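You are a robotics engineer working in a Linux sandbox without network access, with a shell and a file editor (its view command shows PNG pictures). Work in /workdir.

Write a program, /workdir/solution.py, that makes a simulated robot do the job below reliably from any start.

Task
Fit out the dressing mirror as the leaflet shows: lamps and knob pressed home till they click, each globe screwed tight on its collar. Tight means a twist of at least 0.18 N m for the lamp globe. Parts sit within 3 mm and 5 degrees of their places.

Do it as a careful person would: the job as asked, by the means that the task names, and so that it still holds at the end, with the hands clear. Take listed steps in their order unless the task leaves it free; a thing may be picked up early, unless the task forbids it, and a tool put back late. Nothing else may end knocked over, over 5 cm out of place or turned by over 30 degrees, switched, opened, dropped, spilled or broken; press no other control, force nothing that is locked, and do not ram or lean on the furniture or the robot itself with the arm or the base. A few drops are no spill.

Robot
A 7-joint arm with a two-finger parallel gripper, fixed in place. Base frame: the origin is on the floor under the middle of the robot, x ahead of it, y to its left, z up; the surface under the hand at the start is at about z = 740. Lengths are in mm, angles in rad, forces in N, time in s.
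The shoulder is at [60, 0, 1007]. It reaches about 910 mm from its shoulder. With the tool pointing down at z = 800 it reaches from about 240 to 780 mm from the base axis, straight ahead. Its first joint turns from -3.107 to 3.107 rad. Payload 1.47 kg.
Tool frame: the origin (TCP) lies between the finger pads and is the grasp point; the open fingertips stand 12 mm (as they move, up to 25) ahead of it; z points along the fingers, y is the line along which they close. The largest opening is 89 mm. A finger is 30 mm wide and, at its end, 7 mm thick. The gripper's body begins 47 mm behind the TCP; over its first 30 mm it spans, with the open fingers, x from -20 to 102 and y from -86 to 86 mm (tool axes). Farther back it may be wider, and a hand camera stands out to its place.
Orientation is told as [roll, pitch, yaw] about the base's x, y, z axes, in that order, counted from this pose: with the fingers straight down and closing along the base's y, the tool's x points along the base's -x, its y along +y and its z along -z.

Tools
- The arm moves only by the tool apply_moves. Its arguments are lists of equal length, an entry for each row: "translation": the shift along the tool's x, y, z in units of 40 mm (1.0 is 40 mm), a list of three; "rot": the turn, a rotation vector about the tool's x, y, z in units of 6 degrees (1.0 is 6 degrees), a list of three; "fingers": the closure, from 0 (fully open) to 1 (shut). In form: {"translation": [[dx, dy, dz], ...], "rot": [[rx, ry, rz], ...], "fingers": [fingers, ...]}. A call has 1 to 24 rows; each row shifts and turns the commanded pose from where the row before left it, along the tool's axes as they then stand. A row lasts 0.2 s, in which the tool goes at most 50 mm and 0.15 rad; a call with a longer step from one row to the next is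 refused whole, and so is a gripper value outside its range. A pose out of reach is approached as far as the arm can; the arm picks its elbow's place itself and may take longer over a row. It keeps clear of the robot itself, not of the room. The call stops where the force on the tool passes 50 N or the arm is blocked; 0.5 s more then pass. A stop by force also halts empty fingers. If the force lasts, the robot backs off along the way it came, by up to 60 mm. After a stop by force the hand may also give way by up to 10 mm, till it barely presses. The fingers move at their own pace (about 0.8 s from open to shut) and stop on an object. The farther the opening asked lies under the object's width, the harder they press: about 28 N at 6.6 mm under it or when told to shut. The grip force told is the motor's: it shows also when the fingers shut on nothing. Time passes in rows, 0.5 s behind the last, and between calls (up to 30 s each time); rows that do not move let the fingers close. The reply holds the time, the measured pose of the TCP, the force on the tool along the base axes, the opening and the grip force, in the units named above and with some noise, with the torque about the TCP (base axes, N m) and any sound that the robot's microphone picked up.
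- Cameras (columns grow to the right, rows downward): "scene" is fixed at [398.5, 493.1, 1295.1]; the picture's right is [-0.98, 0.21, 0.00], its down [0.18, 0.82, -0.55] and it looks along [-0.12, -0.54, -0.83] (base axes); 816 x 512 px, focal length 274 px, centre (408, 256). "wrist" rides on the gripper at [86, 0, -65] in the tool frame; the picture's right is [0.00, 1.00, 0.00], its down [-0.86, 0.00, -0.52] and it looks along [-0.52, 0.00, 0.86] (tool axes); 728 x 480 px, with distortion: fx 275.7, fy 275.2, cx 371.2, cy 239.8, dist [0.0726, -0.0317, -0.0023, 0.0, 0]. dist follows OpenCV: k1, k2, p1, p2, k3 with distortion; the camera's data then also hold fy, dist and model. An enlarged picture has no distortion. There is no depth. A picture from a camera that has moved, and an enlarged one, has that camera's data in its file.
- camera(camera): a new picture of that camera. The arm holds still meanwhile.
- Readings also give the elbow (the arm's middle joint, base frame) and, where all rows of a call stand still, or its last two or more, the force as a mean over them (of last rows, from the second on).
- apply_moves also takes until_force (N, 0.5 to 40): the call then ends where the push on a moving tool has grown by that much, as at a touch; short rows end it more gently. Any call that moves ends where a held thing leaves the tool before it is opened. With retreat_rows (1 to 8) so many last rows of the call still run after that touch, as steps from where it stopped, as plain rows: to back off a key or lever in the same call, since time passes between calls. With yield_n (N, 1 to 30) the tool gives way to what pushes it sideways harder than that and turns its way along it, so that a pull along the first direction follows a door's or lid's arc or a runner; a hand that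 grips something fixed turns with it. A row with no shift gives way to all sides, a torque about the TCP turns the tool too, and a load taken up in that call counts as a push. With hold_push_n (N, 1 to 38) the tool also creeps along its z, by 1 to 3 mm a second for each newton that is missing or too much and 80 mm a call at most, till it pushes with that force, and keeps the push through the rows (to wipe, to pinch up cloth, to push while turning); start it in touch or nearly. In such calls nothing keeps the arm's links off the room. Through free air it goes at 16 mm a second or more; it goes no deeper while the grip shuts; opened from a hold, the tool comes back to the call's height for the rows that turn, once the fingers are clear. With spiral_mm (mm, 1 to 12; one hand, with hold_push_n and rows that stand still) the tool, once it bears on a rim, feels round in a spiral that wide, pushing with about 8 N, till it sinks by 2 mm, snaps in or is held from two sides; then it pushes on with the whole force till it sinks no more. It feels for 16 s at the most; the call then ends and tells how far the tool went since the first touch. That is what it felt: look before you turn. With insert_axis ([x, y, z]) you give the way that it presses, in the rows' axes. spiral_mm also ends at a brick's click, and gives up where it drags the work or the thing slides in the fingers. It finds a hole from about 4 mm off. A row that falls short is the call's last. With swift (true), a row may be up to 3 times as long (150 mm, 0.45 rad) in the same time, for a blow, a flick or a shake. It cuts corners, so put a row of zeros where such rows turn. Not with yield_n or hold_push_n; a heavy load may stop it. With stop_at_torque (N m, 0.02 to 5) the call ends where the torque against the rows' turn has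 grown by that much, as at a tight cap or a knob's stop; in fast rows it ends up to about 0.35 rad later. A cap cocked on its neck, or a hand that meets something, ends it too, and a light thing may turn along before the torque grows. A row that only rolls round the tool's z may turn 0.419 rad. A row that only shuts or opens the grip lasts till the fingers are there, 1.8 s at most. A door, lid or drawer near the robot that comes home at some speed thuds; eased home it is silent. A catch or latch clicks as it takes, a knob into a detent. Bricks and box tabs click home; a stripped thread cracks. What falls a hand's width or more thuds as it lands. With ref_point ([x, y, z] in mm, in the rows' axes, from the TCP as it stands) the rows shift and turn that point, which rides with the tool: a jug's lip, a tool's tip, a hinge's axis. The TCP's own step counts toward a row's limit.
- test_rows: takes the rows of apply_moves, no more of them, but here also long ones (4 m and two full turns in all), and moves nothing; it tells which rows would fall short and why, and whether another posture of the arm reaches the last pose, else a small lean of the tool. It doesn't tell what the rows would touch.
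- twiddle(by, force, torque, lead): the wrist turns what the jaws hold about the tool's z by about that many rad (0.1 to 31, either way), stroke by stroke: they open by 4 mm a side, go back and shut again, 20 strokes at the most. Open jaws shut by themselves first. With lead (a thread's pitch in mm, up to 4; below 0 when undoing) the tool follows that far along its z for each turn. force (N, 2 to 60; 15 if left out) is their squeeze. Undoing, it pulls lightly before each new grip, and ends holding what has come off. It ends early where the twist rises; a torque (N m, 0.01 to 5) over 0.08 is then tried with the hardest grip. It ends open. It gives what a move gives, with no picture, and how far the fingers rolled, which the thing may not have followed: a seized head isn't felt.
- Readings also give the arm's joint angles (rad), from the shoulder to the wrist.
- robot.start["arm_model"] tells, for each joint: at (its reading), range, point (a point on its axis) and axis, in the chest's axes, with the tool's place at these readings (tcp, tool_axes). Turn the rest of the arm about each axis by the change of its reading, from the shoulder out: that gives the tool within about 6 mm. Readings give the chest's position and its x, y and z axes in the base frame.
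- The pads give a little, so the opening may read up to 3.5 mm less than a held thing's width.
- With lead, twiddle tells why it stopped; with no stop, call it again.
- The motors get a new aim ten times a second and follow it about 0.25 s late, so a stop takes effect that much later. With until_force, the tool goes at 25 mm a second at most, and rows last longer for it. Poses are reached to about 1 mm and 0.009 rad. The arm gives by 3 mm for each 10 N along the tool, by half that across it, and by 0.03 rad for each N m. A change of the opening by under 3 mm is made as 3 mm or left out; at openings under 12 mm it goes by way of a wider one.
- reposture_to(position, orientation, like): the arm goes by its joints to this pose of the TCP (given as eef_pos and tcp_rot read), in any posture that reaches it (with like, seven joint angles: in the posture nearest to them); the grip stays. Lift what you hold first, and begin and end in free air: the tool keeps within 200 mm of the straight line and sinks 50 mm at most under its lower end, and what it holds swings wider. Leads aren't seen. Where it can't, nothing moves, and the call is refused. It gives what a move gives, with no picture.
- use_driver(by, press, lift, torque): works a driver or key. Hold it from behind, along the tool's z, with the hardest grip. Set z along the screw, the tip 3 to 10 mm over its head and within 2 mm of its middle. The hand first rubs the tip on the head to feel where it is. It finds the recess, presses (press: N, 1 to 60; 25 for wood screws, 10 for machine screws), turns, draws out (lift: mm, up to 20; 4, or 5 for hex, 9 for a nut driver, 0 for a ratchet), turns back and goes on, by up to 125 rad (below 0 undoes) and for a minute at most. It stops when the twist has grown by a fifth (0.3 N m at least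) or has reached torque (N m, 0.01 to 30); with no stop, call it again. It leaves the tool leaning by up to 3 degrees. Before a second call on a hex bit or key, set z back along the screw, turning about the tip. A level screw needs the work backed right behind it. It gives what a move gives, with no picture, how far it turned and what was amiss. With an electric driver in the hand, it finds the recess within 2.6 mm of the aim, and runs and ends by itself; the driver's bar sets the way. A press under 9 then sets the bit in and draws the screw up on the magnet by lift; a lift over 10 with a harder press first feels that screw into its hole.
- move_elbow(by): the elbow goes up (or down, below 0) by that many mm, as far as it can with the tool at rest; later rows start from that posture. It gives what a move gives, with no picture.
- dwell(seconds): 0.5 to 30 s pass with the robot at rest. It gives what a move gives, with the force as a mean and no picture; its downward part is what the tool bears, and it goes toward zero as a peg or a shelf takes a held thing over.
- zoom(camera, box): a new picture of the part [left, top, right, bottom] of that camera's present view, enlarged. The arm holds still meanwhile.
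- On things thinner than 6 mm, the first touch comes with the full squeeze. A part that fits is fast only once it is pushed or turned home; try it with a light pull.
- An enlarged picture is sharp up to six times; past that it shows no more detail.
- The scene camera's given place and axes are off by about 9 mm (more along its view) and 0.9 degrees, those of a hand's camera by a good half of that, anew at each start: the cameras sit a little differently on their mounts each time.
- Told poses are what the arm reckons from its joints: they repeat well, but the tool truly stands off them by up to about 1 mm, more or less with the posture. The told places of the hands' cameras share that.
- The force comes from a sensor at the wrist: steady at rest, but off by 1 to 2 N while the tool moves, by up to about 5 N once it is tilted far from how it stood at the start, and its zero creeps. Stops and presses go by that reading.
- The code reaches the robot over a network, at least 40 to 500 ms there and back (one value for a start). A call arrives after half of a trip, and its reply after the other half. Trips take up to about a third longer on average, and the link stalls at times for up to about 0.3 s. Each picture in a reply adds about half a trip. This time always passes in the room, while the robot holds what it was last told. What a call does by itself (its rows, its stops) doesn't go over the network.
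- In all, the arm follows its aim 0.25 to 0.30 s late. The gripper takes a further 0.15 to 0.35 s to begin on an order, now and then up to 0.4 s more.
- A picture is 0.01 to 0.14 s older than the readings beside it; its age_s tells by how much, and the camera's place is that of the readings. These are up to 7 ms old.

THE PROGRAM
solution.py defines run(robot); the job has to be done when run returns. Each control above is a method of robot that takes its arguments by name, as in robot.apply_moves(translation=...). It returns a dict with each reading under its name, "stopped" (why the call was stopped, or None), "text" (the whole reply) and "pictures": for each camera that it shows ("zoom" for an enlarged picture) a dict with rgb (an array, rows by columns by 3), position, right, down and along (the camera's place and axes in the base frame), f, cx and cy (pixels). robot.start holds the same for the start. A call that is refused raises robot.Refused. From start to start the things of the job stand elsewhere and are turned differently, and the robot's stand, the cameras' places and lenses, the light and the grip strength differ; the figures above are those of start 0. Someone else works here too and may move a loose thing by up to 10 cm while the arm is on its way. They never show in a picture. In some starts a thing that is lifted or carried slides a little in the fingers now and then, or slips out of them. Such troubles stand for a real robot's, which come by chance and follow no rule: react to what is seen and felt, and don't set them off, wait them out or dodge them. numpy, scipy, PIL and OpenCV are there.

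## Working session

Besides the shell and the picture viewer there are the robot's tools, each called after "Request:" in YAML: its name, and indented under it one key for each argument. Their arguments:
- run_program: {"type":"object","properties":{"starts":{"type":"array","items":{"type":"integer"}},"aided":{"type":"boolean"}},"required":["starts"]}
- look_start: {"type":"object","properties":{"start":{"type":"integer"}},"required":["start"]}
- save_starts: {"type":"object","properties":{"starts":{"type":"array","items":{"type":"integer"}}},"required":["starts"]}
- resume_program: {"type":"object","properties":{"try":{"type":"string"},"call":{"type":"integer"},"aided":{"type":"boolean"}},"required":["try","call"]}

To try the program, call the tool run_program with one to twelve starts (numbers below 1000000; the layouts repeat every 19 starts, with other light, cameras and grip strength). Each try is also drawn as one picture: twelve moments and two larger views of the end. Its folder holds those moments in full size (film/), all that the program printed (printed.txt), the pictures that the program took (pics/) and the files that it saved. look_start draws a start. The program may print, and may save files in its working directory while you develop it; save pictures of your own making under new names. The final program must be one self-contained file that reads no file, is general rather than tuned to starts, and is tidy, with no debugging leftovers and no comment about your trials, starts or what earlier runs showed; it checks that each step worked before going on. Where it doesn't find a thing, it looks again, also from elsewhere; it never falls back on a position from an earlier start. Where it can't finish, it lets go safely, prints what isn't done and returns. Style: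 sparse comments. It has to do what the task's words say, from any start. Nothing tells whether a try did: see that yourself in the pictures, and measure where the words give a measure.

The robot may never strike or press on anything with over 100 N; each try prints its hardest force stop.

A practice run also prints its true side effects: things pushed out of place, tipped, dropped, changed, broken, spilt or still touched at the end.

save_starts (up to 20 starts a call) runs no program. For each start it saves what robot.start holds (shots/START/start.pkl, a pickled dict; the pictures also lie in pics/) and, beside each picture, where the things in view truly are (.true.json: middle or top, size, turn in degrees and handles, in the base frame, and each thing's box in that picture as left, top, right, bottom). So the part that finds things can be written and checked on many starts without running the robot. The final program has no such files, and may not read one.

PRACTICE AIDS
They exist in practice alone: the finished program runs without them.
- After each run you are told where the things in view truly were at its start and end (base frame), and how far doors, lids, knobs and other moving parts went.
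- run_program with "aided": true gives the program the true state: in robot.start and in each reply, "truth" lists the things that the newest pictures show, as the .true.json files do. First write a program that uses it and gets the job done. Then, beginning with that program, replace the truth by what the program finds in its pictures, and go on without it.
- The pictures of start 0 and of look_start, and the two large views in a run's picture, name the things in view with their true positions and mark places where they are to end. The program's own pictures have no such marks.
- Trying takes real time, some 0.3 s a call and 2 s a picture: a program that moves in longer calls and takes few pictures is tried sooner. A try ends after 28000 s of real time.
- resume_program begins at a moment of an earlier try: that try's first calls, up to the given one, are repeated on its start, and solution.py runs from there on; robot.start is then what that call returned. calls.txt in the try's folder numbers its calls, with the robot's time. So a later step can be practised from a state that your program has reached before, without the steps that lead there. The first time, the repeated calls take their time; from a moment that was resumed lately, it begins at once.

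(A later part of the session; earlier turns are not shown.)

```bash
cd /workdir && ls && wc -l src/* && cat /tmp/bash_jobs.1000/6cf26a06e5e9/stdout | tail -30 && ps aux | grep python | head
```

```text
__pycache__
build.py
crops.py
dev
ed.py
lg.sh
my
old
p1.py
p2.py
p3.py
p4.py
p5.py
p6.py
pics
runs
sheet.py
shots
sm.sh
solution.py
src
start0
t0.py
t1.py
t2.py
t3.py
t4.py
t40.py
t41.py
t42.py
t43.py
t44.py
t45.py
t46.py
t47.py
t48.py
t49.py
t5.py
t50.py
t51.py
t52.py
t53.py
t54.py
t55.py
t56.py
t57.py
t58.py
t59.py
t6.py
t60.py
t61.py
t62.py
t63.py
t64.py
t65.py
t66.py
t67.py
t68.py
t69.py
t7.py
t8.py
t9.py
   70 src/a_base.py
  179 src/b_arm.py
  102 src/c_view.py
   74 src/d_frame.py
  157 src/e_shape.py
  196 src/f_detect.py
  151 src/g_world.py
  288 src/h_plan.py
  569 src/i_job.py
 1786 total
101 range(154, 164) [] 222s
103 [123, 124] ['knob[560.07 177.44 761.22] t86 1.24'] 54s
107 [123, 124] ['knob[653.68  87.03 761.  ] t84 0.86'] 27s
107 range(127, 137) ['knob[652.91  86.41 760.71] t97 0.92'] 190s
107 range(139, 146) ['knob[653.62  86.97 761.52] t87 0.76'] 36s
110 [128, 129] ['knob[493.03 280.3  750.07] t179 1.07'] 36s
112 [145] ['knob[548.92 176.09 761.47] t86 0.82'] 1s
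112 range(131, 142) ['knob[514.5  265.16 753.13] t86 0.98'] 151s
114 [142] ['knob[ 558.36 -143.08  761.38] t92 0.92'] 2s
114 [143, 144] ['knob[ 558.48 -142.63  761.13] t85 1.03'] 22s
114 range(147, 157) ['knob[ 558.57 -142.47  760.61] t85 1.06'] 153s
114 range(159, 166) ['globe[333.83 676.47 763.52] t123 0.80'] 38s
115 range(190, 201) ['knob[592.35  -4.07 780.81] t86 1.08', 'globe[337.46 582.31 763.49] t83 0.69'] 226s
stock + cup(580,455,761 t0 0.96) globe(333,676,763 t123 0.80) - cup[580.8  455.7  761.77] t0
stock + knob(493,280,750 t178 1.07) -
stock + knob(514,265,753 t85 0.98) -
stock + knob(548,176,761 t86 0.82) -
stock + knob(558,-142,760 t85 1.06) -
stock + knob(558,-142,761 t85 1.03) -
stock + knob(558,-143,761 t92 0.92) -
stock + knob(560,177,761 t85 1.24) -
stock + knob(592,-4,780 t85 1.08) globe(337,582,763 t82 0.69) -
stock + knob(652,86,760 t97 0.92) -
stock + knob(653,86,761 t86 0.76) -
stock + knob(653,87,761 t84 0.86) -
exec(open('t44.py').read())
def debug_stock(*a): pass
for run in sys.argv[1:]:
    job,V=survey(run); W=job.world; old=W.parts; W.parts=[]; t=time.time()
    W.chart(V); job.restock(V); print(run,'%.0fs'%(time.time()-t),[len(W.stock(k)) for k in SHAPES], [(x.kind[0],round(tilt(x.axis)/DEG),round(float(x.score),2)) for x in W.parts if x.kind!="cup" and x.score<0.92], 'new',[(x.kind,x.p.round(),round(float(x.score),2)) for x in W.parts if not any(y.kind==x.kind and norm(y.p-x.p)<6 for y in old)],'lost',[(x.kind,x.p.round()) for x in old if not any(y.kind==x.kind and norm(y.p-x.p)<6 for y in W.parts)],flush=True)
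agent    12332  0.0  0.0   4320  2660 ?        S    13:05   0:00 grep python
```

```bash
cd /workdir && cat src/a_base.py src/b_arm.py
```

```text
"""Fits out the dressing mirror: collars, warm lamps, daylight lamps, globes, knob."""
import copy
import math
from dataclasses import dataclass

import cv2
import numpy as np
from scipy.ndimage import minimum_filter1d
from scipy.optimize import least_squares
from scipy.spatial.transform import Rotation

UP = np.array([0.0, 0.0, 1.0])
DEG = math.pi / 180
TABLE, BOARD, DECK, RIM = 740.0, 748.0, 768.0, 786.0


class Setback(Exception):
    """A step went wrong in a way that another attempt may mend."""


def norm(v):
    return np.linalg.norm(v, axis=-1)


def unit(v):
    v = np.asarray(v, float)
    return v / (norm(v)[..., None] + 1e-12)


def turn(v):
    return cv2.Rodrigues(np.asarray(v, float))[0]


def rotvec(R):
    return Rotation.from_matrix(R).as_rotvec()


def flat(angle):
    return np.array([math.cos(angle), math.sin(angle), 0.0])


def heading(v):
    return math.atan2(v[1], v[0])


def wrap(angle):
    return (angle + math.pi) % math.tau - math.pi


def tilt(axis):
    return math.acos(np.clip(axis[2], -1, 1))


def leaning(angle, toward):
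    return math.cos(angle) * UP + math.sin(angle) * flat(toward)


def basis(axis):
    x = unit(np.cross([0.31, 0.9, 0.3], axis))
    return np.stack([x, np.cross(axis, x), axis], 1)


def grid(*axes):
    return np.stack(np.meshgrid(*axes, indexing="ij"), -1).reshape(-1, len(axes)).astype(float)


def at_height(p, z):
    return np.array([p[0], p[1], z])


# ---------------------------------------------------------------- arm

DOWN = np.diag([-1.0, 1.0, -1.0])
SHOULDER = np.array([60.0, 0.0, 1007.0])
LIMITS = np.array([[-3.05, 3.05], [-2.02, 2.05], [-3.05, 3.05], [-0.05, 3.155],
                   [-3.05, 3.05], [-1.655, 3.1], [-3.05, 3.05]])
WIDEST = 88.9


def bearing(p):
    return heading(p - SHOULDER)


def radius(p):
    return norm((p - SHOULDER)[..., :2])


def hand(side, pitch=0.0):
    """Tool axes with the camera toward the heading `side`, raised by `pitch`."""
    return turn([0, 0, side + math.pi]) @ DOWN @ turn([0, pitch, 0])


def tip(opening):
    """How far the fingertips stand ahead of the TCP."""
    return math.sqrt(55 ** 2 - (opening / 2 - 9) ** 2) - 30.04


def postures(p, R):
    """Elbow-up joint solutions for a tool pose, sampled over the last joint, best first."""
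    q7 = np.tile(np.arange(-2.9, 2.91, 0.04), 2)
    branch = np.repeat([1, -1], len(q7) // 2)
    c7, s7, z = np.cos(q7)[:, None], np.sin(q7)[:, None], R[:, 2]
    axis6 = -s7 * R[:, 0] - c7 * R[:, 1]
    wrist = p + 76 * (s7 * R[:, 1] - c7 * R[:, 0]) - 247 * z - SHOULDER
    bend = (norm(wrist) ** 2 - 297.67 ** 2 - 351.16 ** 2) / (2 * 297.67 * 351.16)
    wrist = unit(wrist)
    q4 = 0.3998 + np.arccos(np.clip(bend, -1, 1))
    lift = np.arctan2(52.5 + 351.16 * np.sin(q4 - 0.2225), 293 + 351.16 * np.cos(q4 - 0.2225))
    along = (wrist * axis6).sum(1)
    across = axis6 - along[:, None] * wrist
    c = -along / np.tan(q4 - lift) / (norm(across) + 1e-9)
    s = branch * np.sqrt(np.maximum(1 - c * c, 0))
    sag = c[:, None] * unit(across) + s[:, None] * np.cross(wrist, unit(across))
    cl, sl, c4, s4 = (f(a)[:, None] for a in (lift, q4) for f in (np.cos, np.sin))
    x3, y3, z3 = sl * wrist + cl * sag, np.cross(wrist, sag), cl * wrist - sl * sag
    x4, forearm = c4 * x3 - s4 * z3, s4 * x3 + c4 * z3
    q5 = np.arctan2(-(axis6 * x4).sum(1), (axis6 * y3).sum(1))
    q6 = np.arctan2(np.cross(axis6, forearm) @ z, forearm @ z)
    Q = np.vstack([np.stack([np.arctan2(k * z3[:, 1], k * z3[:, 0]), k * np.arccos(np.clip(z3[:, 2], -1, 1)),
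                             np.arctan2(k * y3[:, 2], -k * x3[:, 2]), q4, q5, q6, q7], 1) for k in (1, -1)])
    swivel = np.tile(np.arccos(np.clip(-sag[:, 2] / norm(wrist[:, :2]), -1, 1)), 2)
    room = np.minimum(Q - LIMITS[:, 0], LIMITS[:, 1] - Q).min(1)
    cost = (2 * swivel ** 2 + 0.3 * Q[:, 2] ** 2 + 0.15 * Q[:, 4] ** 2 + 30 * np.maximum(0.6 - Q[:, 5], 0) ** 2
            + 20 * np.maximum(0.4 - room, 0) ** 2 + 14 * np.maximum(np.abs(Q[:, 3] - 1.7) - 0.75, 0) ** 2
            + 20 * np.maximum(-0.15 - Q[:, 1], 0) ** 2)
    ok = np.tile((np.abs(bend) < 1) & (np.abs(c) < 1), 2)
    ok &= (room > 0.12) & (swivel < 0.9) & (np.abs(Q[:, 2]) < 1.9) & (np.abs(Q[:, 3] - 1.75) < 1.15) & (Q[:, 5] > 0.15)
    order = np.argsort(cost[ok])
    return Q[ok][order], cost[ok][order]


class Arm:
    def __init__(self, robot):
        self.robot = robot
        start, model = robot.start, robot.start["arm_model"]
        axes, origin = np.array(start["chest axes"]).T, np.array(start["chest position"])
        self.rest = np.array(model["at"])
        self.pivots = np.array(model["point"]) @ axes.T + origin
        self.hinges = unit(np.array(model["axis"]) @ axes.T)
        self.tool = axes @ model["tcp"] + origin, turn(rotvec(axes @ np.array(model["tool_axes"]).T))
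        self.mount = np.zeros(7)
        self.closure = 0.0
        self.sounds = ""
        self.read(start)
        self.aim = self.p, self.R

    def read(self, reply):
        self.p = np.array(reply["eef_pos"], float) - self.mount[6] * UP
        self.R = Rotation.from_euler("xyz", reply["tcp_rot"]).as_matrix() @ DOWN
        self.q = np.array(reply["joint angles"])
        self.force = np.array(reply["wrist_force"], float)
        self.width, self.stopped = reply["width"], reply.get("stopped")
        self.last = reply  #DEBUG
        debug_reply(reply)  #DEBUG
        self.sounds += str(reply.get("heard") or "")
        return reply

    def forward(self, q):
        """Tool place, tool axes and the Jacobian (turns weighted as 100 mm per rad)."""
        R, t, pivots, hinges = np.eye(3), np.zeros(3), np.empty((7, 3)), np.empty((7, 3))
        for i in range(7):
            pivots[i], hinges[i] = R @ self.pivots[i] + t, R @ self.hinges[i]
            R = R @ turn(self.hinges[i] * (q[i] - self.rest[i]))
            t = pivots[i] - R @ self.pivots[i]
        p = R @ self.tool[0] + t
        return p, R @ self.tool[1], np.vstack([np.cross(hinges, p - pivots).T, 100 * hinges.T])

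    def move(self, p, R=None, opening=None, step=40.0, wobble=0.0, **options):
        """Moves the commanded pose along a line, or a helix round it; tells whether it was stopped on the way."""
        p0, R0 = self.aim
        R = R0 if R is None else R
        if opening is not None:
            self.closure = float(np.clip(1 - opening / WIDEST, 0, 1))
        spin = rotvec(R0.T @ R)
        n = max(1, math.ceil(norm(p - p0) / step), math.ceil(norm(spin) / 0.13))
        path = np.linspace(p0, p, n + 1)
        path[1:-1] += wobble * np.array([flat(0.8 * i) for i in range(n + 1)])[1:-1]
        shifts = [(shift @ R0 @ turn(spin * i / n) / 40).tolist() for i, shift in enumerate(np.diff(path, axis=0))]
        for i in range(0, n, 24):
            rows = shifts[i:i + 24]
            reply = self.read(self.robot.apply_moves(translation=rows, rot=[(spin / n / (6 * DEG)).tolist()] * len(rows),
                                                     fingers=[self.closure] * len(rows), **options))
            if reply["stopped"]:
                self.aim = self.p, self.R
                return True
        self.aim = (p, R) if options or norm(self.p - p) < 5 else (self.p, self.R)
        return False

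    def grip(self, opening):
        self.move(self.aim[0], opening=opening)

    def raised(self, q, rise):
        """A posture near q with the tool about that much higher."""
        for _ in range(4):
            J = self.forward(q)[2]
            q = np.clip(q + J.T @ np.linalg.solve(J @ J.T + 900 * np.eye(6), [0, 0, rise / 4, 0, 0, 0]), *LIMITS.T)
        return q

    def route(self, start, end, excess, stride, depth=0):
        """Postures to pass through so that the tool keeps near the straight line and clear of things; or None."""
        shares = np.linspace(0, 1, 17)[:, None]
        poses = [self.forward(q)[:2] for q in start + shares * (end - start)]
        path = np.array([p for p, _ in poses])
        line = path[0] + shares * (path[-1] - path[0])
        lack = max(excess(p, R) for p, R in poses[1:-1])
        straight = path[:, 2].min() > line[:, 2].min() - 25 and norm(path - line).max() < 130
        if lack < 0 and (depth > 2 or (straight and np.abs(end - start).max() < stride)):
            return [end]
        q = (start + end) / 2
        if lack >= 0:
            q = self.raised(q, min(lack + 25, 110))
        if depth > 3 or excess(*self.forward(q)[:2]) > 0:
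            return None
        first = self.route(start, q, excess, stride, depth + 1)
        second = first and self.route(q, end, excess, stride, depth + 1)
        return second and first + second

    def jump(self, p, R, q):
        angles = Rotation.from_matrix(R @ DOWN).as_euler("xyz")
        told = p + self.mount[6] * UP
        reply = self.read(self.robot.reposture_to(position=told.tolist(), orientation=angles.tolist(), like=q.tolist()))
        if reply["stopped"]:
            self.aim = self.p, self.R
            raise Setback("the arm was stopped on its way")
        self.aim = p, R

    def fly(self, p, R, excess):
        """Goes by the joints to a pose in free air and tells whether there was a clear way."""
        Q, cost = postures(p, R)
        for stride in (2.8, 1.2, 1.2, 0.8) if len(Q) else ():
            q = Q[np.argmin(cost + 0.03 * ((Q - self.q) ** 2).sum(1))]
            vias = self.route(self.q, q, excess, stride)
            if vias is None:
                note('NO ROUTE', self.p, p, self.q, q)  #DEBUG
                return False
            try:
                for via in vias[:-1]:
                    self.jump(*self.forward(via)[:2], via)
                self.jump(p, R, q)
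                return True
            except self.robot.Refused:
                note('REFUSED', stride, self.q, q, vias)  #DEBUG
                if stride < 2:
                    cost = cost + 2 * (norm(Q - q) < 0.4)
                    self.move(at_height(self.p, max(self.p[2], 890)))
                    self.move(at_height(SHOULDER, max(self.p[2], 960)) + 480 * flat(bearing(self.p)))
        return False
```

```bash
cd /workdir && cat src/i_job.py | sed -n 1,300p
```

```text
# ---------------------------------------------------------------- the job

STEPS = (("collar", range(6)), ("warm", range(4)), ("daylight", (4, 5)), ("globe", range(6)), ("knob", (SHAFT,)))
SURVEY = ((-70, 220), (-70, 470), (170, 440), (170, 220), (200, 0), (170, -220), (170, -440), (-70, -470), (-70, -220))
BETWEEN = ((30, 300), (-130, 330), (30, 520), (30, -300), (-130, -330), (30, -520))
OUTSKIRTS = ((-150, 0), (-130, 330), (30, 680), (330, 330), (330, -330), (30, -680), (-130, -330))
SEARCHES = ((((0, 0),) + SURVEY, 0.75), (OUTSKIRTS, 0.75), (((30, 60), (-30, -60)) + SURVEY, 0))
ENGAGED = {"collar": 9.0, "warm": 4.5, "daylight": 4.5, "globe": 2.3, "knob": 4.0}
HEADROOM = {"collar": 42.0, "warm": 42.0, "daylight": 42.0, "globe": 60.0, "knob": 42.0}
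TIGHT = 0.3
FIRMEST = 46.0


class Stuck(Exception):
    """The job cannot go on."""


class Job:
    def __init__(self, robot):
        self.robot, self.arm, self.world = robot, Arm(robot), World()
        self.held = None
        self.strayed = None
        self.balks = self.doubts = 0

    # ---- moving and looking

    def carried(self):
        """The held part in the base frame."""
        return Part(self.held.kind, self.arm.p + self.arm.R @ self.held.p, self.arm.R @ self.held.axis)

    def excess(self):
        """A function that tells how deep the hand and its load would lie in their surroundings at a pose."""
        around = skyline(self.world, 18)
        points = np.vstack([fingers(self.arm.width), BODY]
                           + ([self.held.shape.skin(self.held.p, self.held.axis, 40)] if self.held else []))
        return lambda p, R: around.depth(p + points @ R.T)

    def go(self, p, R=None, **options):
        if self.arm.move(p, R, **options) or norm(self.arm.p - p) > 4:
            raise Setback("the hand did not get where it was sent")

    def travel(self, p, R):
        """Up, across in free air, and straight down to a pose."""
        arm, excess = self.arm, self.excess()
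        if norm(p - arm.p) < 70 and norm(rotvec(arm.R.T @ R)) < 0.4 and p[2] > arm.p[2] - 10 and excess(p, R) < 15:
            return self.go(p, R)
        for clearance in (25, 65, 115):
            if excess(*arm.aim) > 3 - clearance and arm.move(lifted(*arm.aim, excess, clearance)):
                raise Setback("the hand was stopped as it rose")
            above = lifted(p, R, excess, clearance)
            if arm.fly(above, R, lambda p, R: excess(p, R) + 10):
                return self.go(p) if norm(above - p) > 0 else None
        raise Setback("the arm finds no clear way")

    def snap(self, *balls):
        """An enlarged wrist picture that takes in some (centre, radius) balls, blind where the fingers show."""
        arm, corners = self.arm, []
        for centre, size in balls:
            x = ((centre - arm.p) @ arm.R - CAMERA) @ CAMERA_AXES
            corners += [PICTURE / 2 + FOCAL * (x[:2] + way * size * norm(x) / x[2]) / x[2] for way in (-1, 1)]
        low, high = np.min(corners, 0), np.max(corners, 0)
        size = PICTURE * np.clip(((high - low) / PICTURE).max(), 1 / 5, 1 / 1.3)
        corner = np.clip((low + high - size) / 2, 0, PICTURE - size)
        reply = self.robot.zoom(camera="wrist", box=[int(c) for c in np.r_[corner, corner + size]])
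        view = View(reply["pictures"]["zoom"], arm.mount)
        for finger in np.split(fingers(arm.width), 2):
            view.blind |= hull(view.blind.shape, view.pixels(arm.p + finger @ arm.R.T))
        if self.held:
            load = self.carried()
            view.blind |= hull(view.blind.shape, view.pixels(load.shape.skin(load.p, load.axis, 7)))
        debug_view(self, view, reply)  #DEBUG
        return view

    def look(self, p, distance, size, side=0.0, lean=0.0):
        """A picture of the things round p, from as near the wished side and lean as the arm can manage."""
        excess, poses = self.excess(), []
        for turned, leant in grid(np.arange(-3, 5) * math.pi / 4, [0, 0.25, 0.5]):
            pose = viewpoint(p, distance, bearing(p) + side + turned, lean + leant)
            poses.append((strain(*pose, (0,)) + 0.7 * abs(turned) + 3 * leant + max(excess(*pose) + 20, 0), pose))
        for cost, pose in sorted(poses, key=lambda option: option[0])[:3]:
            if cost < 30:
                try:
                    self.travel(*pose)
                    return [self.snap((p, size))]
                except Setback:
                    self.check_hold()
        return []

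    # ---- finding things

    def fit_frame(self, views, mount=None):
        world = self.world
        for reach in (20, 6):
            sightings = sight_sockets(views, world.frame, [world.mark(i) for i in range(SHAFT)], reach)
            if len({tuple(xy) for _, xy, _, _ in sightings}) < 4:
                return False
            world.frame, misses = adjust(world.frame, sightings, mount)
        note("frame", world.frame.centre, world.frame.yaw / DEG, self.arm.mount, len(misses), np.percentile(misses, [50, 80, 100]))  #DEBUG
        return np.percentile(misses, 80) < 1.2

    def find_frame(self):
        """Spots the frame, first with the scene camera, and gives a wrist picture of it."""
        world = self.world
        yaws = np.arange(0, 360, 3) * DEG if world.frame is None else world.frame.yaw + np.arange(-60, 61, 3) * DEG
        frame, quality = spot_frame(View(self.robot.camera(camera="scene")["pictures"]["scene"]), yaws)
        places = [frame.centre] if quality > 0.15 else [world.frame.centre] if world.frame else []
        for place in places + [at_height(SHOULDER + 550 * flat(bearing(self.arm.p) + a), DECK) for a in (0, 0.6, -0.6, 1.2, -1.2)]:
            for view in self.look(place, 310, 170):
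                frame, quality = spot_frame(view, yaws)
                if quality > 0.2:
                    world.frame = frame
                    return [view]
        raise Stuck("the mirror frame is not to be seen")

    def refind_frame(self):
        for _ in range(3):
            if self.fit_frame(self.find_frame() + self.look(self.world.frame.centre, 290, 170, lean=0.4)):
                return
        raise Stuck("the sockets are not to be seen")

    def sweep(self, spots):
        frame = self.world.frame
        ahead = frame.yaw + round(wrap(bearing(frame.centre) - frame.yaw) / (math.pi / 2)) * math.pi / 2
        places = [Slab(frame.centre, ahead).point(xy, TABLE) for xy in spots]
        return [view for p in places for view in self.look(p, 330, 175, wrap(ahead - bearing(p)) / 2)]

    def get_bearings(self):
        """Finds the frame, calibrates the wrist camera on its sockets and surveys the table."""
        world = self.world
        for _ in range(3):
            views = self.find_frame()
            for side, lean in ((-1.5, 0), (1.5, 0), (0, 0.6)):
                views += self.look(world.frame.centre, 290, 160, side, lean)
            views += self.sweep(SURVEY)
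            self.fit_frame(views, self.arm.mount)
            world.chart(views)
            socket = min((world.seat(i, RIM) for i in range(SHAFT)), key=lambda p: abs(radius(p) - 580))
            near = [view for side, lean in ((0, 0.6), (-1.5, -0.3), (0, -0.3), (1.5, -0.3))
                    for view in self.look(socket, 175, 55, side, lean)]
            if self.fit_frame(views + near, self.arm.mount):
                self.restock(views)
                if any(len(world.stock(kind)) < len(numbers) for kind, numbers in STEPS):
                    self.restock(self.sweep(BETWEEN) + views)
                return
        raise Stuck("the camera cannot be calibrated on the sockets")

    def restock(self, views, on_frame=False):
        """Brings the list of loose parts up to date with what the pictures show."""
        world, known = self.world, []
        for part in world.parts:
            if best_views(world, views, part.p, 2 * part.shape.size):
                again = resettle(world, views, part)
                if again is None or again.score < CREDIBLE:
                    note("gone", part.kind, part.p, again and again.score)  #DEBUG
                    continue
                part.p, part.axis, part.score = again.p, again.axis, again.score
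            known.append(part)

        def allowed(p):
            return world.may_hold(p) and (on_frame or not world.frame.covers(p)) and any(shows(v, p, 30) for v in views)

        world.parts = find_parts(world, views, allowed, known)
        debug_stock(self, views, known)  #DEBUG

    def probe(self, kind, number):
        """Looks from three sides for a part that has come to rest on a seat, and tells whether there is one."""
        world, p = self.world, self.world.seat(number, SEATED[kind] + 8)
        views = [view for side in (0, 1.5, -1.5) for view in self.look(p, 210, 60, side, 0.45)]
        part = settle(world, views, kind, p, 14) if len(views) > 1 else None
        note("PROBE", part, part and part.score)  #DEBUG
        if part is None or part.score < CREDIBLE:
            return False
        world.parts = [x for x in world.parts if not x.overlaps(part)] + [part]
        return True

    def search(self, kind, number):
        """The loose parts of a kind; looks where one strayed, and ever wider while there is none."""
        world = self.world
        if self.strayed is not None:
            place, self.strayed = at_height(self.strayed, BOARD), None
            if world.frame.covers(place, 120):
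                self.refind_frame()
            self.restock(self.look(place, 300, 160) + self.look(place, 280, 150, lean=0.45), on_frame=True)
            if norm(world.seat(number, BOARD) - place) < 60 and not any(world.frame.covers(x.p) for x in world.stock(kind)):
                self.probe(kind, number)
        for spots, sure in SEARCHES:
            if any(part.score > sure for part in world.stock(kind)):
                break
            self.refind_frame()
            self.restock(self.sweep(spots), on_frame=True)
        if not world.stock(kind):
            raise Stuck(f"no loose {kind} is to be found")
        return world.stock(kind)

    def effort(self, part):
        """The cost of taking a part; one that lies on the frame is in the way and goes first."""
        grasp = plan_grasp(self.world, part)
        doubt = 3 * len(part.failed) + 100 * max(0.9 - part.score, 0)
        return (grasp.cost if grasp else 60) + doubt - 20 * self.world.frame.covers(part.p)

    # ---- taking and holding

    def drag(self, part):
        """Drags a hemmed-in part into the open with a light touch from above."""
        arm, drag = self.arm, plan_drag(self.world, part)
        part.failed += (DOWN,)
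        if drag:
            p, R, shift = drag
            arm.grip(0)
            self.travel(p + HOVER * UP, R)
            self.strayed = part.p + shift / 2
            if not arm.move(p + 3 * UP, step=3, until_force=5):
                arm.move(p - 4 * UP, step=0.5, until_force=3)
                note("DRAG", part, shift, math.asin(R[2, 0]) / DEG, arm.p - p, arm.force, bool(arm.stopped))  #DEBUG
                arm.move(arm.aim[0] - UP)
                note("   ", arm.p - p, arm.force)  #DEBUG
                arm.move(arm.aim[0] + shift, step=2, until_force=8)
                note("   ", arm.p - p, arm.force, bool(arm.stopped))  #DEBUG
            self.go(arm.aim[0] + HOVER * UP)

    def line_up(self, part, views):
        """Hovers over a part, looks at it once more and gives the way to take it, or None."""
        world, arm = self.world, self.arm
        grasp = plan_grasp(world, part)
        for looks in range(4):
            if grasp is None:
                break
            arm.grip(grasp.opening + 8)
            self.travel(grasp.above(HOVER), grasp.R)
            if looks == 3:
                break
            views = [*views[:1], self.snap((part.p, 36))]
            again = resettle(world, views, part)
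            debug_fit(self, views[-1], again, "hover")  #DEBUG
            if again is None or likeness(world, views[-1:], part.kind, again.p, again.axis) < 0.4:
                part.failed += (grasp.R,)
                raise Setback(f"the {part.kind} does not show under the hand")
            part.p, part.axis = again.p, again.axis
            before, grasp = grasp, plan_grasp(world, part, grasp.R)
            if grasp and norm(rotvec(before.R.T @ grasp.R)) < 0.3:
                break
        return grasp

    def grasp(self, part, views=()):
        """Shuts the fingers on a part."""
        world, arm = self.world, self.arm
        grasp = self.line_up(part, views)
        if grasp is None:
            self.drag(part)
            raise Setback(f"there is no room to take the {part.kind}")
        note("grasp", part.kind, part.p, tilt(part.axis) / DEG, "cost", grasp.cost, "pitch", math.asin(grasp.R[2, 0]) / DEG, grasp.width, grasp.opening, (part.p - grasp.p) @ grasp.R)  #DEBUG
        part.failed += (grasp.R,)
        self.go(grasp.above(HOVER - 10), grasp.R, opening=grasp.opening)
        if arm.move(grasp.p, step=3, until_force=5):
            note("touch", arm.p - grasp.p)  #DEBUG
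            if arm.p[2] > grasp.p[2] + 2:
                raise Setback(f"the fingers met something beside the {part.kind}")
            arm.move(arm.p + 0.7 * UP)
        arm.grip(0)
        note("shut", arm.width, arm.last["wrist_force"])  #DEBUG
        if not (40 if part.kind == "globe" else 12) < arm.width < grasp.width + 3:
            arm.grip(grasp.opening)
            if part.kind == "globe":
                world.parts.remove(part)
                self.strayed = part.p
            raise Setback(f"the fingers missed the {part.kind}")
        self.held = Part(part.kind, (part.p - arm.p) @ arm.R * [1, 0, 1], part.axis @ arm.R)
        return grasp

    def pick(self, part):
        world, arm = self.world, self.arm
        others = [x for x in world.parts if x is not part]
        views = self.look(part.p, 225, 80)
        if part.failed:
            views += self.look(part.p, 200, 70, 1.5 * (-1) ** len(part.failed), 0.4)
        self.restock(views)
        twins = [x for x in world.parts if x.kind == part.kind and x not in others]
        if not twins:
            self.strayed = part.p
            raise Setback(f"the {part.kind} is not where it was")
        part = min(twins, key=lambda x: norm(x.p - part.p))
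        grasp = self.grasp(part, views)
        if world.frame.covers(part.p) and arm.move(grasp.above(8), step=1.5, until_force=5) and arm.width > 10:
            self.let_go()
            raise Setback(f"that {part.kind} is fast on the frame")
        world.parts.remove(part)
        self.go(grasp.above(HOVER), step=15)
        if arm.width < grasp.width - 3.5:
            self.gauge(self.snap((self.carried().p, 34)))

    def check_hold(self):
        if self.held and (self.arm.width < 10 or self.arm.stopped):
            self.arm.grip(0)
        if self.held and self.arm.width < 10:
            kind, self.strayed, self.held = self.held.kind, self.carried().p, None
            raise Setback(f"the {kind} slipped from the fingers")

    def gauge(self, view):
        """Measures how the held part lies in the fingers: near the pose it should have, else in any pose."""
        self.check_hold()
```

```bash
cd /workdir && cat src/i_job.py | sed -n 300,570p
```

```text
        self.check_hold()
        arm, held, view = self.arm, self.held, copy.copy(view)
        view.blind = np.zeros_like(view.blind)
        crosswise = held.kind in LAMPS and arm.width < 19
        if crosswise:
            held.axis = unit(held.axis * [1, 0, 1])
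        load = self.carried()

        def swung(angles):
            return [turn(arm.R[:, 1] * angle * DEG) @ load.axis for angle in angles]

        anyhow = [swung(range(a, a + 60, 8)) for a in range(0, 360, 60)] if crosswise else [EVERY_WAY]
        least, (fair, sure) = 0.6, (1.1, 1.35) if held.kind in LAMPS else (0.6, 0.85)
        for fans, reach in (([swung((0, -12, 12, -25, 25))], 7), (anyhow, 16)):
            guesses = [guess for axes in fans for guess in guess_poses(view, load.shape, load.p, axes, reach, 3)]
            fits = [fit([view], load.shape, p, axis, True, 0.05) for p, axis in [(load.p, load.axis)] + guesses]
            scores = [support([view], load.shape, *pose) / USUAL_SUPPORT[load.kind] for pose in fits]
            p, axis = fits[int(np.argmax(scores + np.eye(len(fits))[0] * 0.08))]
            debug_fit(self, view, Part(load.kind, p, axis, max(scores)), "held")  #DEBUG
            note("held", (p - arm.p) @ arm.R - held.p, upright_pitch(held.axis) / DEG, upright_pitch(axis @ arm.R) / DEG, (axis @ arm.R)[1] / DEG, sorted(scores)[-4:])  #DEBUG
            if max(scores) > least:
                held.p, held.axis = (p - arm.p) @ arm.R, axis @ arm.R
            if max(scores) > sure:
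                break
            least = max(max(scores) + 0.2, fair)
        if held.kind == "collar" and held.axis[2] > 0:
            held.axis = -held.axis

    def let_go(self):
        self.arm.grip(self.arm.width + 11)
        self.held = None

    def lay_down(self):
        """Lays the held part on a free spot, so that it can be taken in a better way."""
        world, arm, before = self.world, self.arm, None
        for _ in range(4):
            pose = plan_laying(world, self.held, arm.width, arm.p, before)
            if pose is None:
                raise Setback("there is no free spot within reach")
            p, R = pose
            if before is not None and norm(rotvec(before[1].T @ R)) < 0.3 and norm(before[0] - p) < 25:
                break
            self.travel(p + HOVER * UP, R)
            self.gauge(self.snap((self.carried().p, 34)))
            before = pose
        self.travel(p + 30 * UP, R)
        stopped = arm.move(p - 0.7 * UP, step=2.5, until_force=4)
        self.check_hold()
        note("lay", stopped, arm.p - p, self.carried(), math.asin(R[2, 0]) / DEG)  #DEBUG
        if stopped and arm.p[2] > p[2] + 2.5:
            self.restock(self.look(self.carried().p * [1, 1, 0] + BOARD * UP, 260, 110))
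            raise Setback("the spot is not free")
        world.parts.append(self.carried())
        self.let_go()
        self.go(arm.aim[0] + HOVER * UP)

    # ---- fitting

    def sight_seat(self, view, number):
        """The middle of a seat as the picture shows it."""
        shape, z = self.world.mark(number)
        expected = self.world.seat(number, z)
        guesses = [expected] + [p for _, p in scan(view, shape, expected, UP, 7)]
        places = [fit([view], shape, p, UP, height=5)[0] for p in guesses]
        score, p = max(((support([view], shape, p, UP), p) for p in places), key=lambda found: found[0])
        note("seat", p - expected, score)  #DEBUG
        debug_fit(self, view, (shape, p, UP), "seat")  #DEBUG
        if score < 0.33 or norm(p - expected) > 2:
            self.refind_frame()
            if norm(self.world.seat(number, z) - expected) > 1.5:
                raise Setback("the frame has moved")
        return p if score > 0.33 and norm(p - expected) < 3.5 else expected

    def peer(self, seat, R):
        """Hovers with the load over a seat, drawn back till both show in one picture."""
        arm, held = self.arm, self.held
        p = seat + (held.shape.below(UP) + HEADROOM[held.kind]) * UP - R @ held.p
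        back = -np.cross(UP, R[:, 1])

        def elevations(points):
            return np.arctan2(points[:, 0] - CAMERA[0], points[:, 2] - CAMERA[2])

        screen = elevations(np.vstack([fingers(arm.width), held.shape.skin(held.p, held.axis, 7)])).max()
        while elevations((seat + circle(15, 0, 12)[0] - p) @ R).min() < screen and len(postures(p + 5 * back, R)[0]):
            p = p + 5 * back
        self.travel(p + max(self.excess()(p, R), 0) * UP, R)
        return self.snap((self.carried().p, held.shape.size + 7), (seat, 24))

    def insert(self, number):
        """Lowers the held part onto its seat; gives the seat's middle, or None if it has to be laid down first."""
        world, arm, held = self.world, self.arm, self.held
        entry = (SHAFT_TOP if number == SHAFT else RIM) + held.shape.below(UP)
        seat, R = world.seat(number, RIM), None
        for attempt in range(3):
            pose = plan_seating(world, held, arm.width, at_height(seat, SEATED[held.kind]), R)
            if pose is None:
                return None
            R, view = pose[1], self.peer(seat, pose[1])
            self.gauge(view)
            if regrasps(held.kind, held.axis, 7):
                return None
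            seat = self.sight_seat(view, number)
            p, R = plan_seating(world, held, arm.width, at_height(seat, SEATED[held.kind]), R) or (None, None)
            room = 0 if p is None else entry - (p + R @ held.p)[2]
            if room < 3.5:
                return None
            self.travel(p + (room + HEADROOM[held.kind] - 7) * UP, R)
            arm.sounds = ""
            if not arm.move(p + (room + 3) * UP, step=5, until_force=6):
                arm.move(p, step=1.2, until_force=7)
            engaged = entry - min(ENGAGED[held.kind], room - 1)
            note("insert", held.kind, number, "room", room, "depth", entry - self.carried().p[2], "off", (arm.p - p)[:2], arm.last["wrist_force"], bool(arm.last["stopped"]), arm.sounds)  #DEBUG
            if engaged < self.carried().p[2] < entry + 4 and arm.width > 10:
                arm.move(p, step=0.4, wobble=1.2, until_force=10)
                note("  wobble depth", entry - self.carried().p[2], "off", (arm.p - p)[:2], bool(arm.last["stopped"]), arm.sounds)  #DEBUG
            if engaged < self.carried().p[2] < entry + 4 and arm.width > 10 and attempt:
                arm.move(arm.aim[0], hold_push_n=9, spiral_mm=3, insert_axis=(-UP @ arm.R).tolist())
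                note("  spiral depth", entry - self.carried().p[2], "off", (arm.p - p)[:2], arm.last["stopped"], arm.sounds)  #DEBUG
            self.check_hold()
            if self.carried().p[2] < engaged:
                return (seat + at_height(self.carried().p, seat[2])) / 2
            blocked = self.carried().p[2] > entry + 4
            self.go(arm.aim[0] + 30 * UP)
            if blocked and self.probe(held.kind, number):
                return None
        raise Setback(f"the {held.kind} does not go onto its seat")

    def inspect(self, kind, seat, high=3.5):
        """Checks, from several sides if need be, that a part stands upright on a seat and not too high."""
        goal = at_height(seat, SEATED[kind])
        shape, origin = RING if kind == "collar" else SHAPES[kind], goal
        if kind in LAMPS:
            shape, origin = LIT_SOCKET, at_height(seat, RIM)
        for side in (None, 1.5, -1.5):
            for view in [self.snap((goal, 36))] if side is None else self.look(goal, 190, 45, side, 0.5):
                score, rise, shift = max((support([view], shape, origin + [*shift, rise], UP) - 0.03 * norm(shift), rise, tuple(shift))
                                         for rise in np.arange(-3, 14) for shift in np.vstack([[0, 0], 0.7 * CORNERS]))
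                note("inspect", kind, score / USUAL_SUPPORT[kind], rise, shift)  #DEBUG
                debug_fit(self, view, (shape, origin + [*shift, rise], UP), "insp")  #DEBUG
                if score > (1.05 if kind in LAMPS else 0.62) * USUAL_SUPPORT[kind] and rise < high:
                    return True
        return False

    def press(self, kind, seat):
        """Presses a lamp or the knob with the shut fingertips until it clicks."""
        arm = self.arm
        p = at_height(seat, SEATED[kind] + SHAPES[kind].profile[:, 1].max() + tip(0))
        arm.grip(0)
        excess = self.excess()
        R = min((hand(bearing(p) + side) for side in np.arange(12) * 30 * DEG),
                key=lambda R: strain(p, R) + abs(R[:, 1] @ flat(bearing(p))) + excess(p + 15 * UP, R) / 10)
        self.travel(p + 15 * UP, R)
        self.go(p + 4 * UP, step=5, until_force=10)
        zero, load, touch = arm.force, np.zeros(3), arm.aim[0]
        while "snap" not in arm.sounds and load[2] < FIRMEST and arm.p[2] > p[2] - 3 and not arm.stopped:
            # The arm yields outward under load, so the push slants inward and gives way to any side force.
            push = -UP - 0.4 * flat(bearing(p))
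            if load[2] < 2:
                push, touch = -UP, arm.aim[0]
            depth = np.clip((FIRMEST + 2 - load[2]) / 3, 0.7, 3)
            arm.move(arm.aim[0] + depth * push + 0.4 * at_height(load, 0), step=1.5, until_force=25)
            load = arm.force - zero
            note("  push", arm.aim[0] - p, arm.p - p, load, arm.sounds)  #DEBUG
        note("press", "%.0f" % load[2], arm.sounds, arm.stopped)  #DEBUG
        arm.move(touch, step=2.5)
        arm.move(p + HOVER * UP)
        return "snap" in arm.sounds

    def screw(self, globe):
        """Turns a globe that rests on a socket's thread until it is tight."""
        arm, seat = self.arm, globe.p
        if not self.held:
            self.grasp(globe)
        p = at_height(seat, self.carried().p[2] + tip(arm.width) - 8)
        self.held = None
        if norm((arm.p - seat)[:2]) > 1.5 or tilt(-arm.R[:, 2]) > 3 * DEG:
            arm.grip(arm.width + 14)
            self.go(p, hand(heading(arm.R[:, 0])), step=10)
        for _ in range(3):
            reply = arm.read(self.robot.twiddle(by=25, force=15, torque=TIGHT, lead=2))
            note("twiddle", arm.p - seat, arm.width, {k: reply.get(k) for k in ("stopped", "fingers rolled", "strokes")}, arm.sounds)  #DEBUG
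            if reply["stopped"]:
                break
        arm.aim = arm.p, arm.R
        arm.grip(66)
        arm.move(arm.aim[0] + 55 * UP)
        return "torque" in str(reply["stopped"])

    def secure(self, part):
        """Makes a part that stands on its seat fast and tells whether it is."""
        arm, kind, seat = self.arm, part.kind, part.p
        if kind == "globe":
            return self.screw(part) and self.inspect(kind, seat)
        if self.held:
            self.let_go()
            arm.move(arm.aim[0] + (HOVER + 8) * UP)
        if kind == "collar":
            return self.inspect(kind, seat)
        return "snap" in arm.sounds or (self.inspect(kind, seat, 12) and self.press(kind, seat))

    def place(self, kind, number):
        """Gets a part onto a seat, taking it anew as often as need be, and gives it as it stands there."""
        world = self.world
        for _ in range(5):
            self.check_hold()
            if not self.held:
                parts, seat = self.search(kind, number), world.seat(number, SEATED[kind])
                for part in parts if self.doubts < 3 else []:
                    if norm((part.p - seat)[:2]) < 3 and part.p[2] < seat[2] + 8 and tilt(part.axis) < 10 * DEG:
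                        part.p, part.axis = seat, UP
                        return part
                self.pick(min(parts, key=self.effort))
                self.balks = self.doubts = 0
            self.balks += 1
            seat = None if self.balks > 2 or regrasps(kind, self.held.axis, 7) else self.insert(number)
            if seat is not None:
                world.parts.append(Part(kind, at_height(seat, SEATED[kind]), UP))
                return world.parts[-1]
            self.lay_down()
        raise Setback(f"the {kind} does not sit well in the hand")

    def install(self, kind, number):
        world = self.world
        self.arm.sounds, self.doubts = "", 0
        for _ in range(12):
            try:
                part = self.place(kind, number)
                self.strayed, self.doubts = part.p, self.doubts + 1
                if not self.secure(part):
                    raise Setback(f"the {kind} is not home")
                self.strayed = None
                world.parts.remove(part)
                return world.fitted[number].append(kind)
            except (Setback, self.robot.Refused) as trouble:
                print(f"Trying again: {trouble}")
                note("TROUBLE", trouble)  #DEBUG
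                debug_trouble(self)  #DEBUG
        raise Stuck(f"the {kind} could not be fitted")

    def withdraw(self):
        arm = self.arm
        try:
            self.check_hold()
            if self.held:
                self.lay_down()
        except (Setback, self.robot.Refused):
            if self.held:
                arm.move(at_height(arm.p, BOARD), step=4, until_force=4)
                self.let_go()
        arm.move(arm.aim[0] + max(self.excess()(*arm.aim) + 100, 0) * UP)

    def undone(self):
        return [f"{kind} on {'the shaft' if number == SHAFT else f'socket {number + 1}'}"
                for kind, numbers in STEPS for number in numbers if kind not in self.world.fitted[number]]


def run(robot):
    job = Job(robot)
    try:
        if not debug_resume(job):  #DEBUG
            job.get_bearings()  #DEDENT
        for kind, numbers in STEPS:
            for number in numbers:
                if debug_skip(job, kind, number): continue  #DEBUG
                job.install(kind, number)
    except (Stuck, Setback, robot.Refused) as trouble:
        print(f"Stopping: {trouble}")
    finally: debug_end(job)  #DEBUG
    job.withdraw()
    print("Not done: " + ", ".join(job.undone()) if job.undone() else "The mirror is fitted out.")
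```

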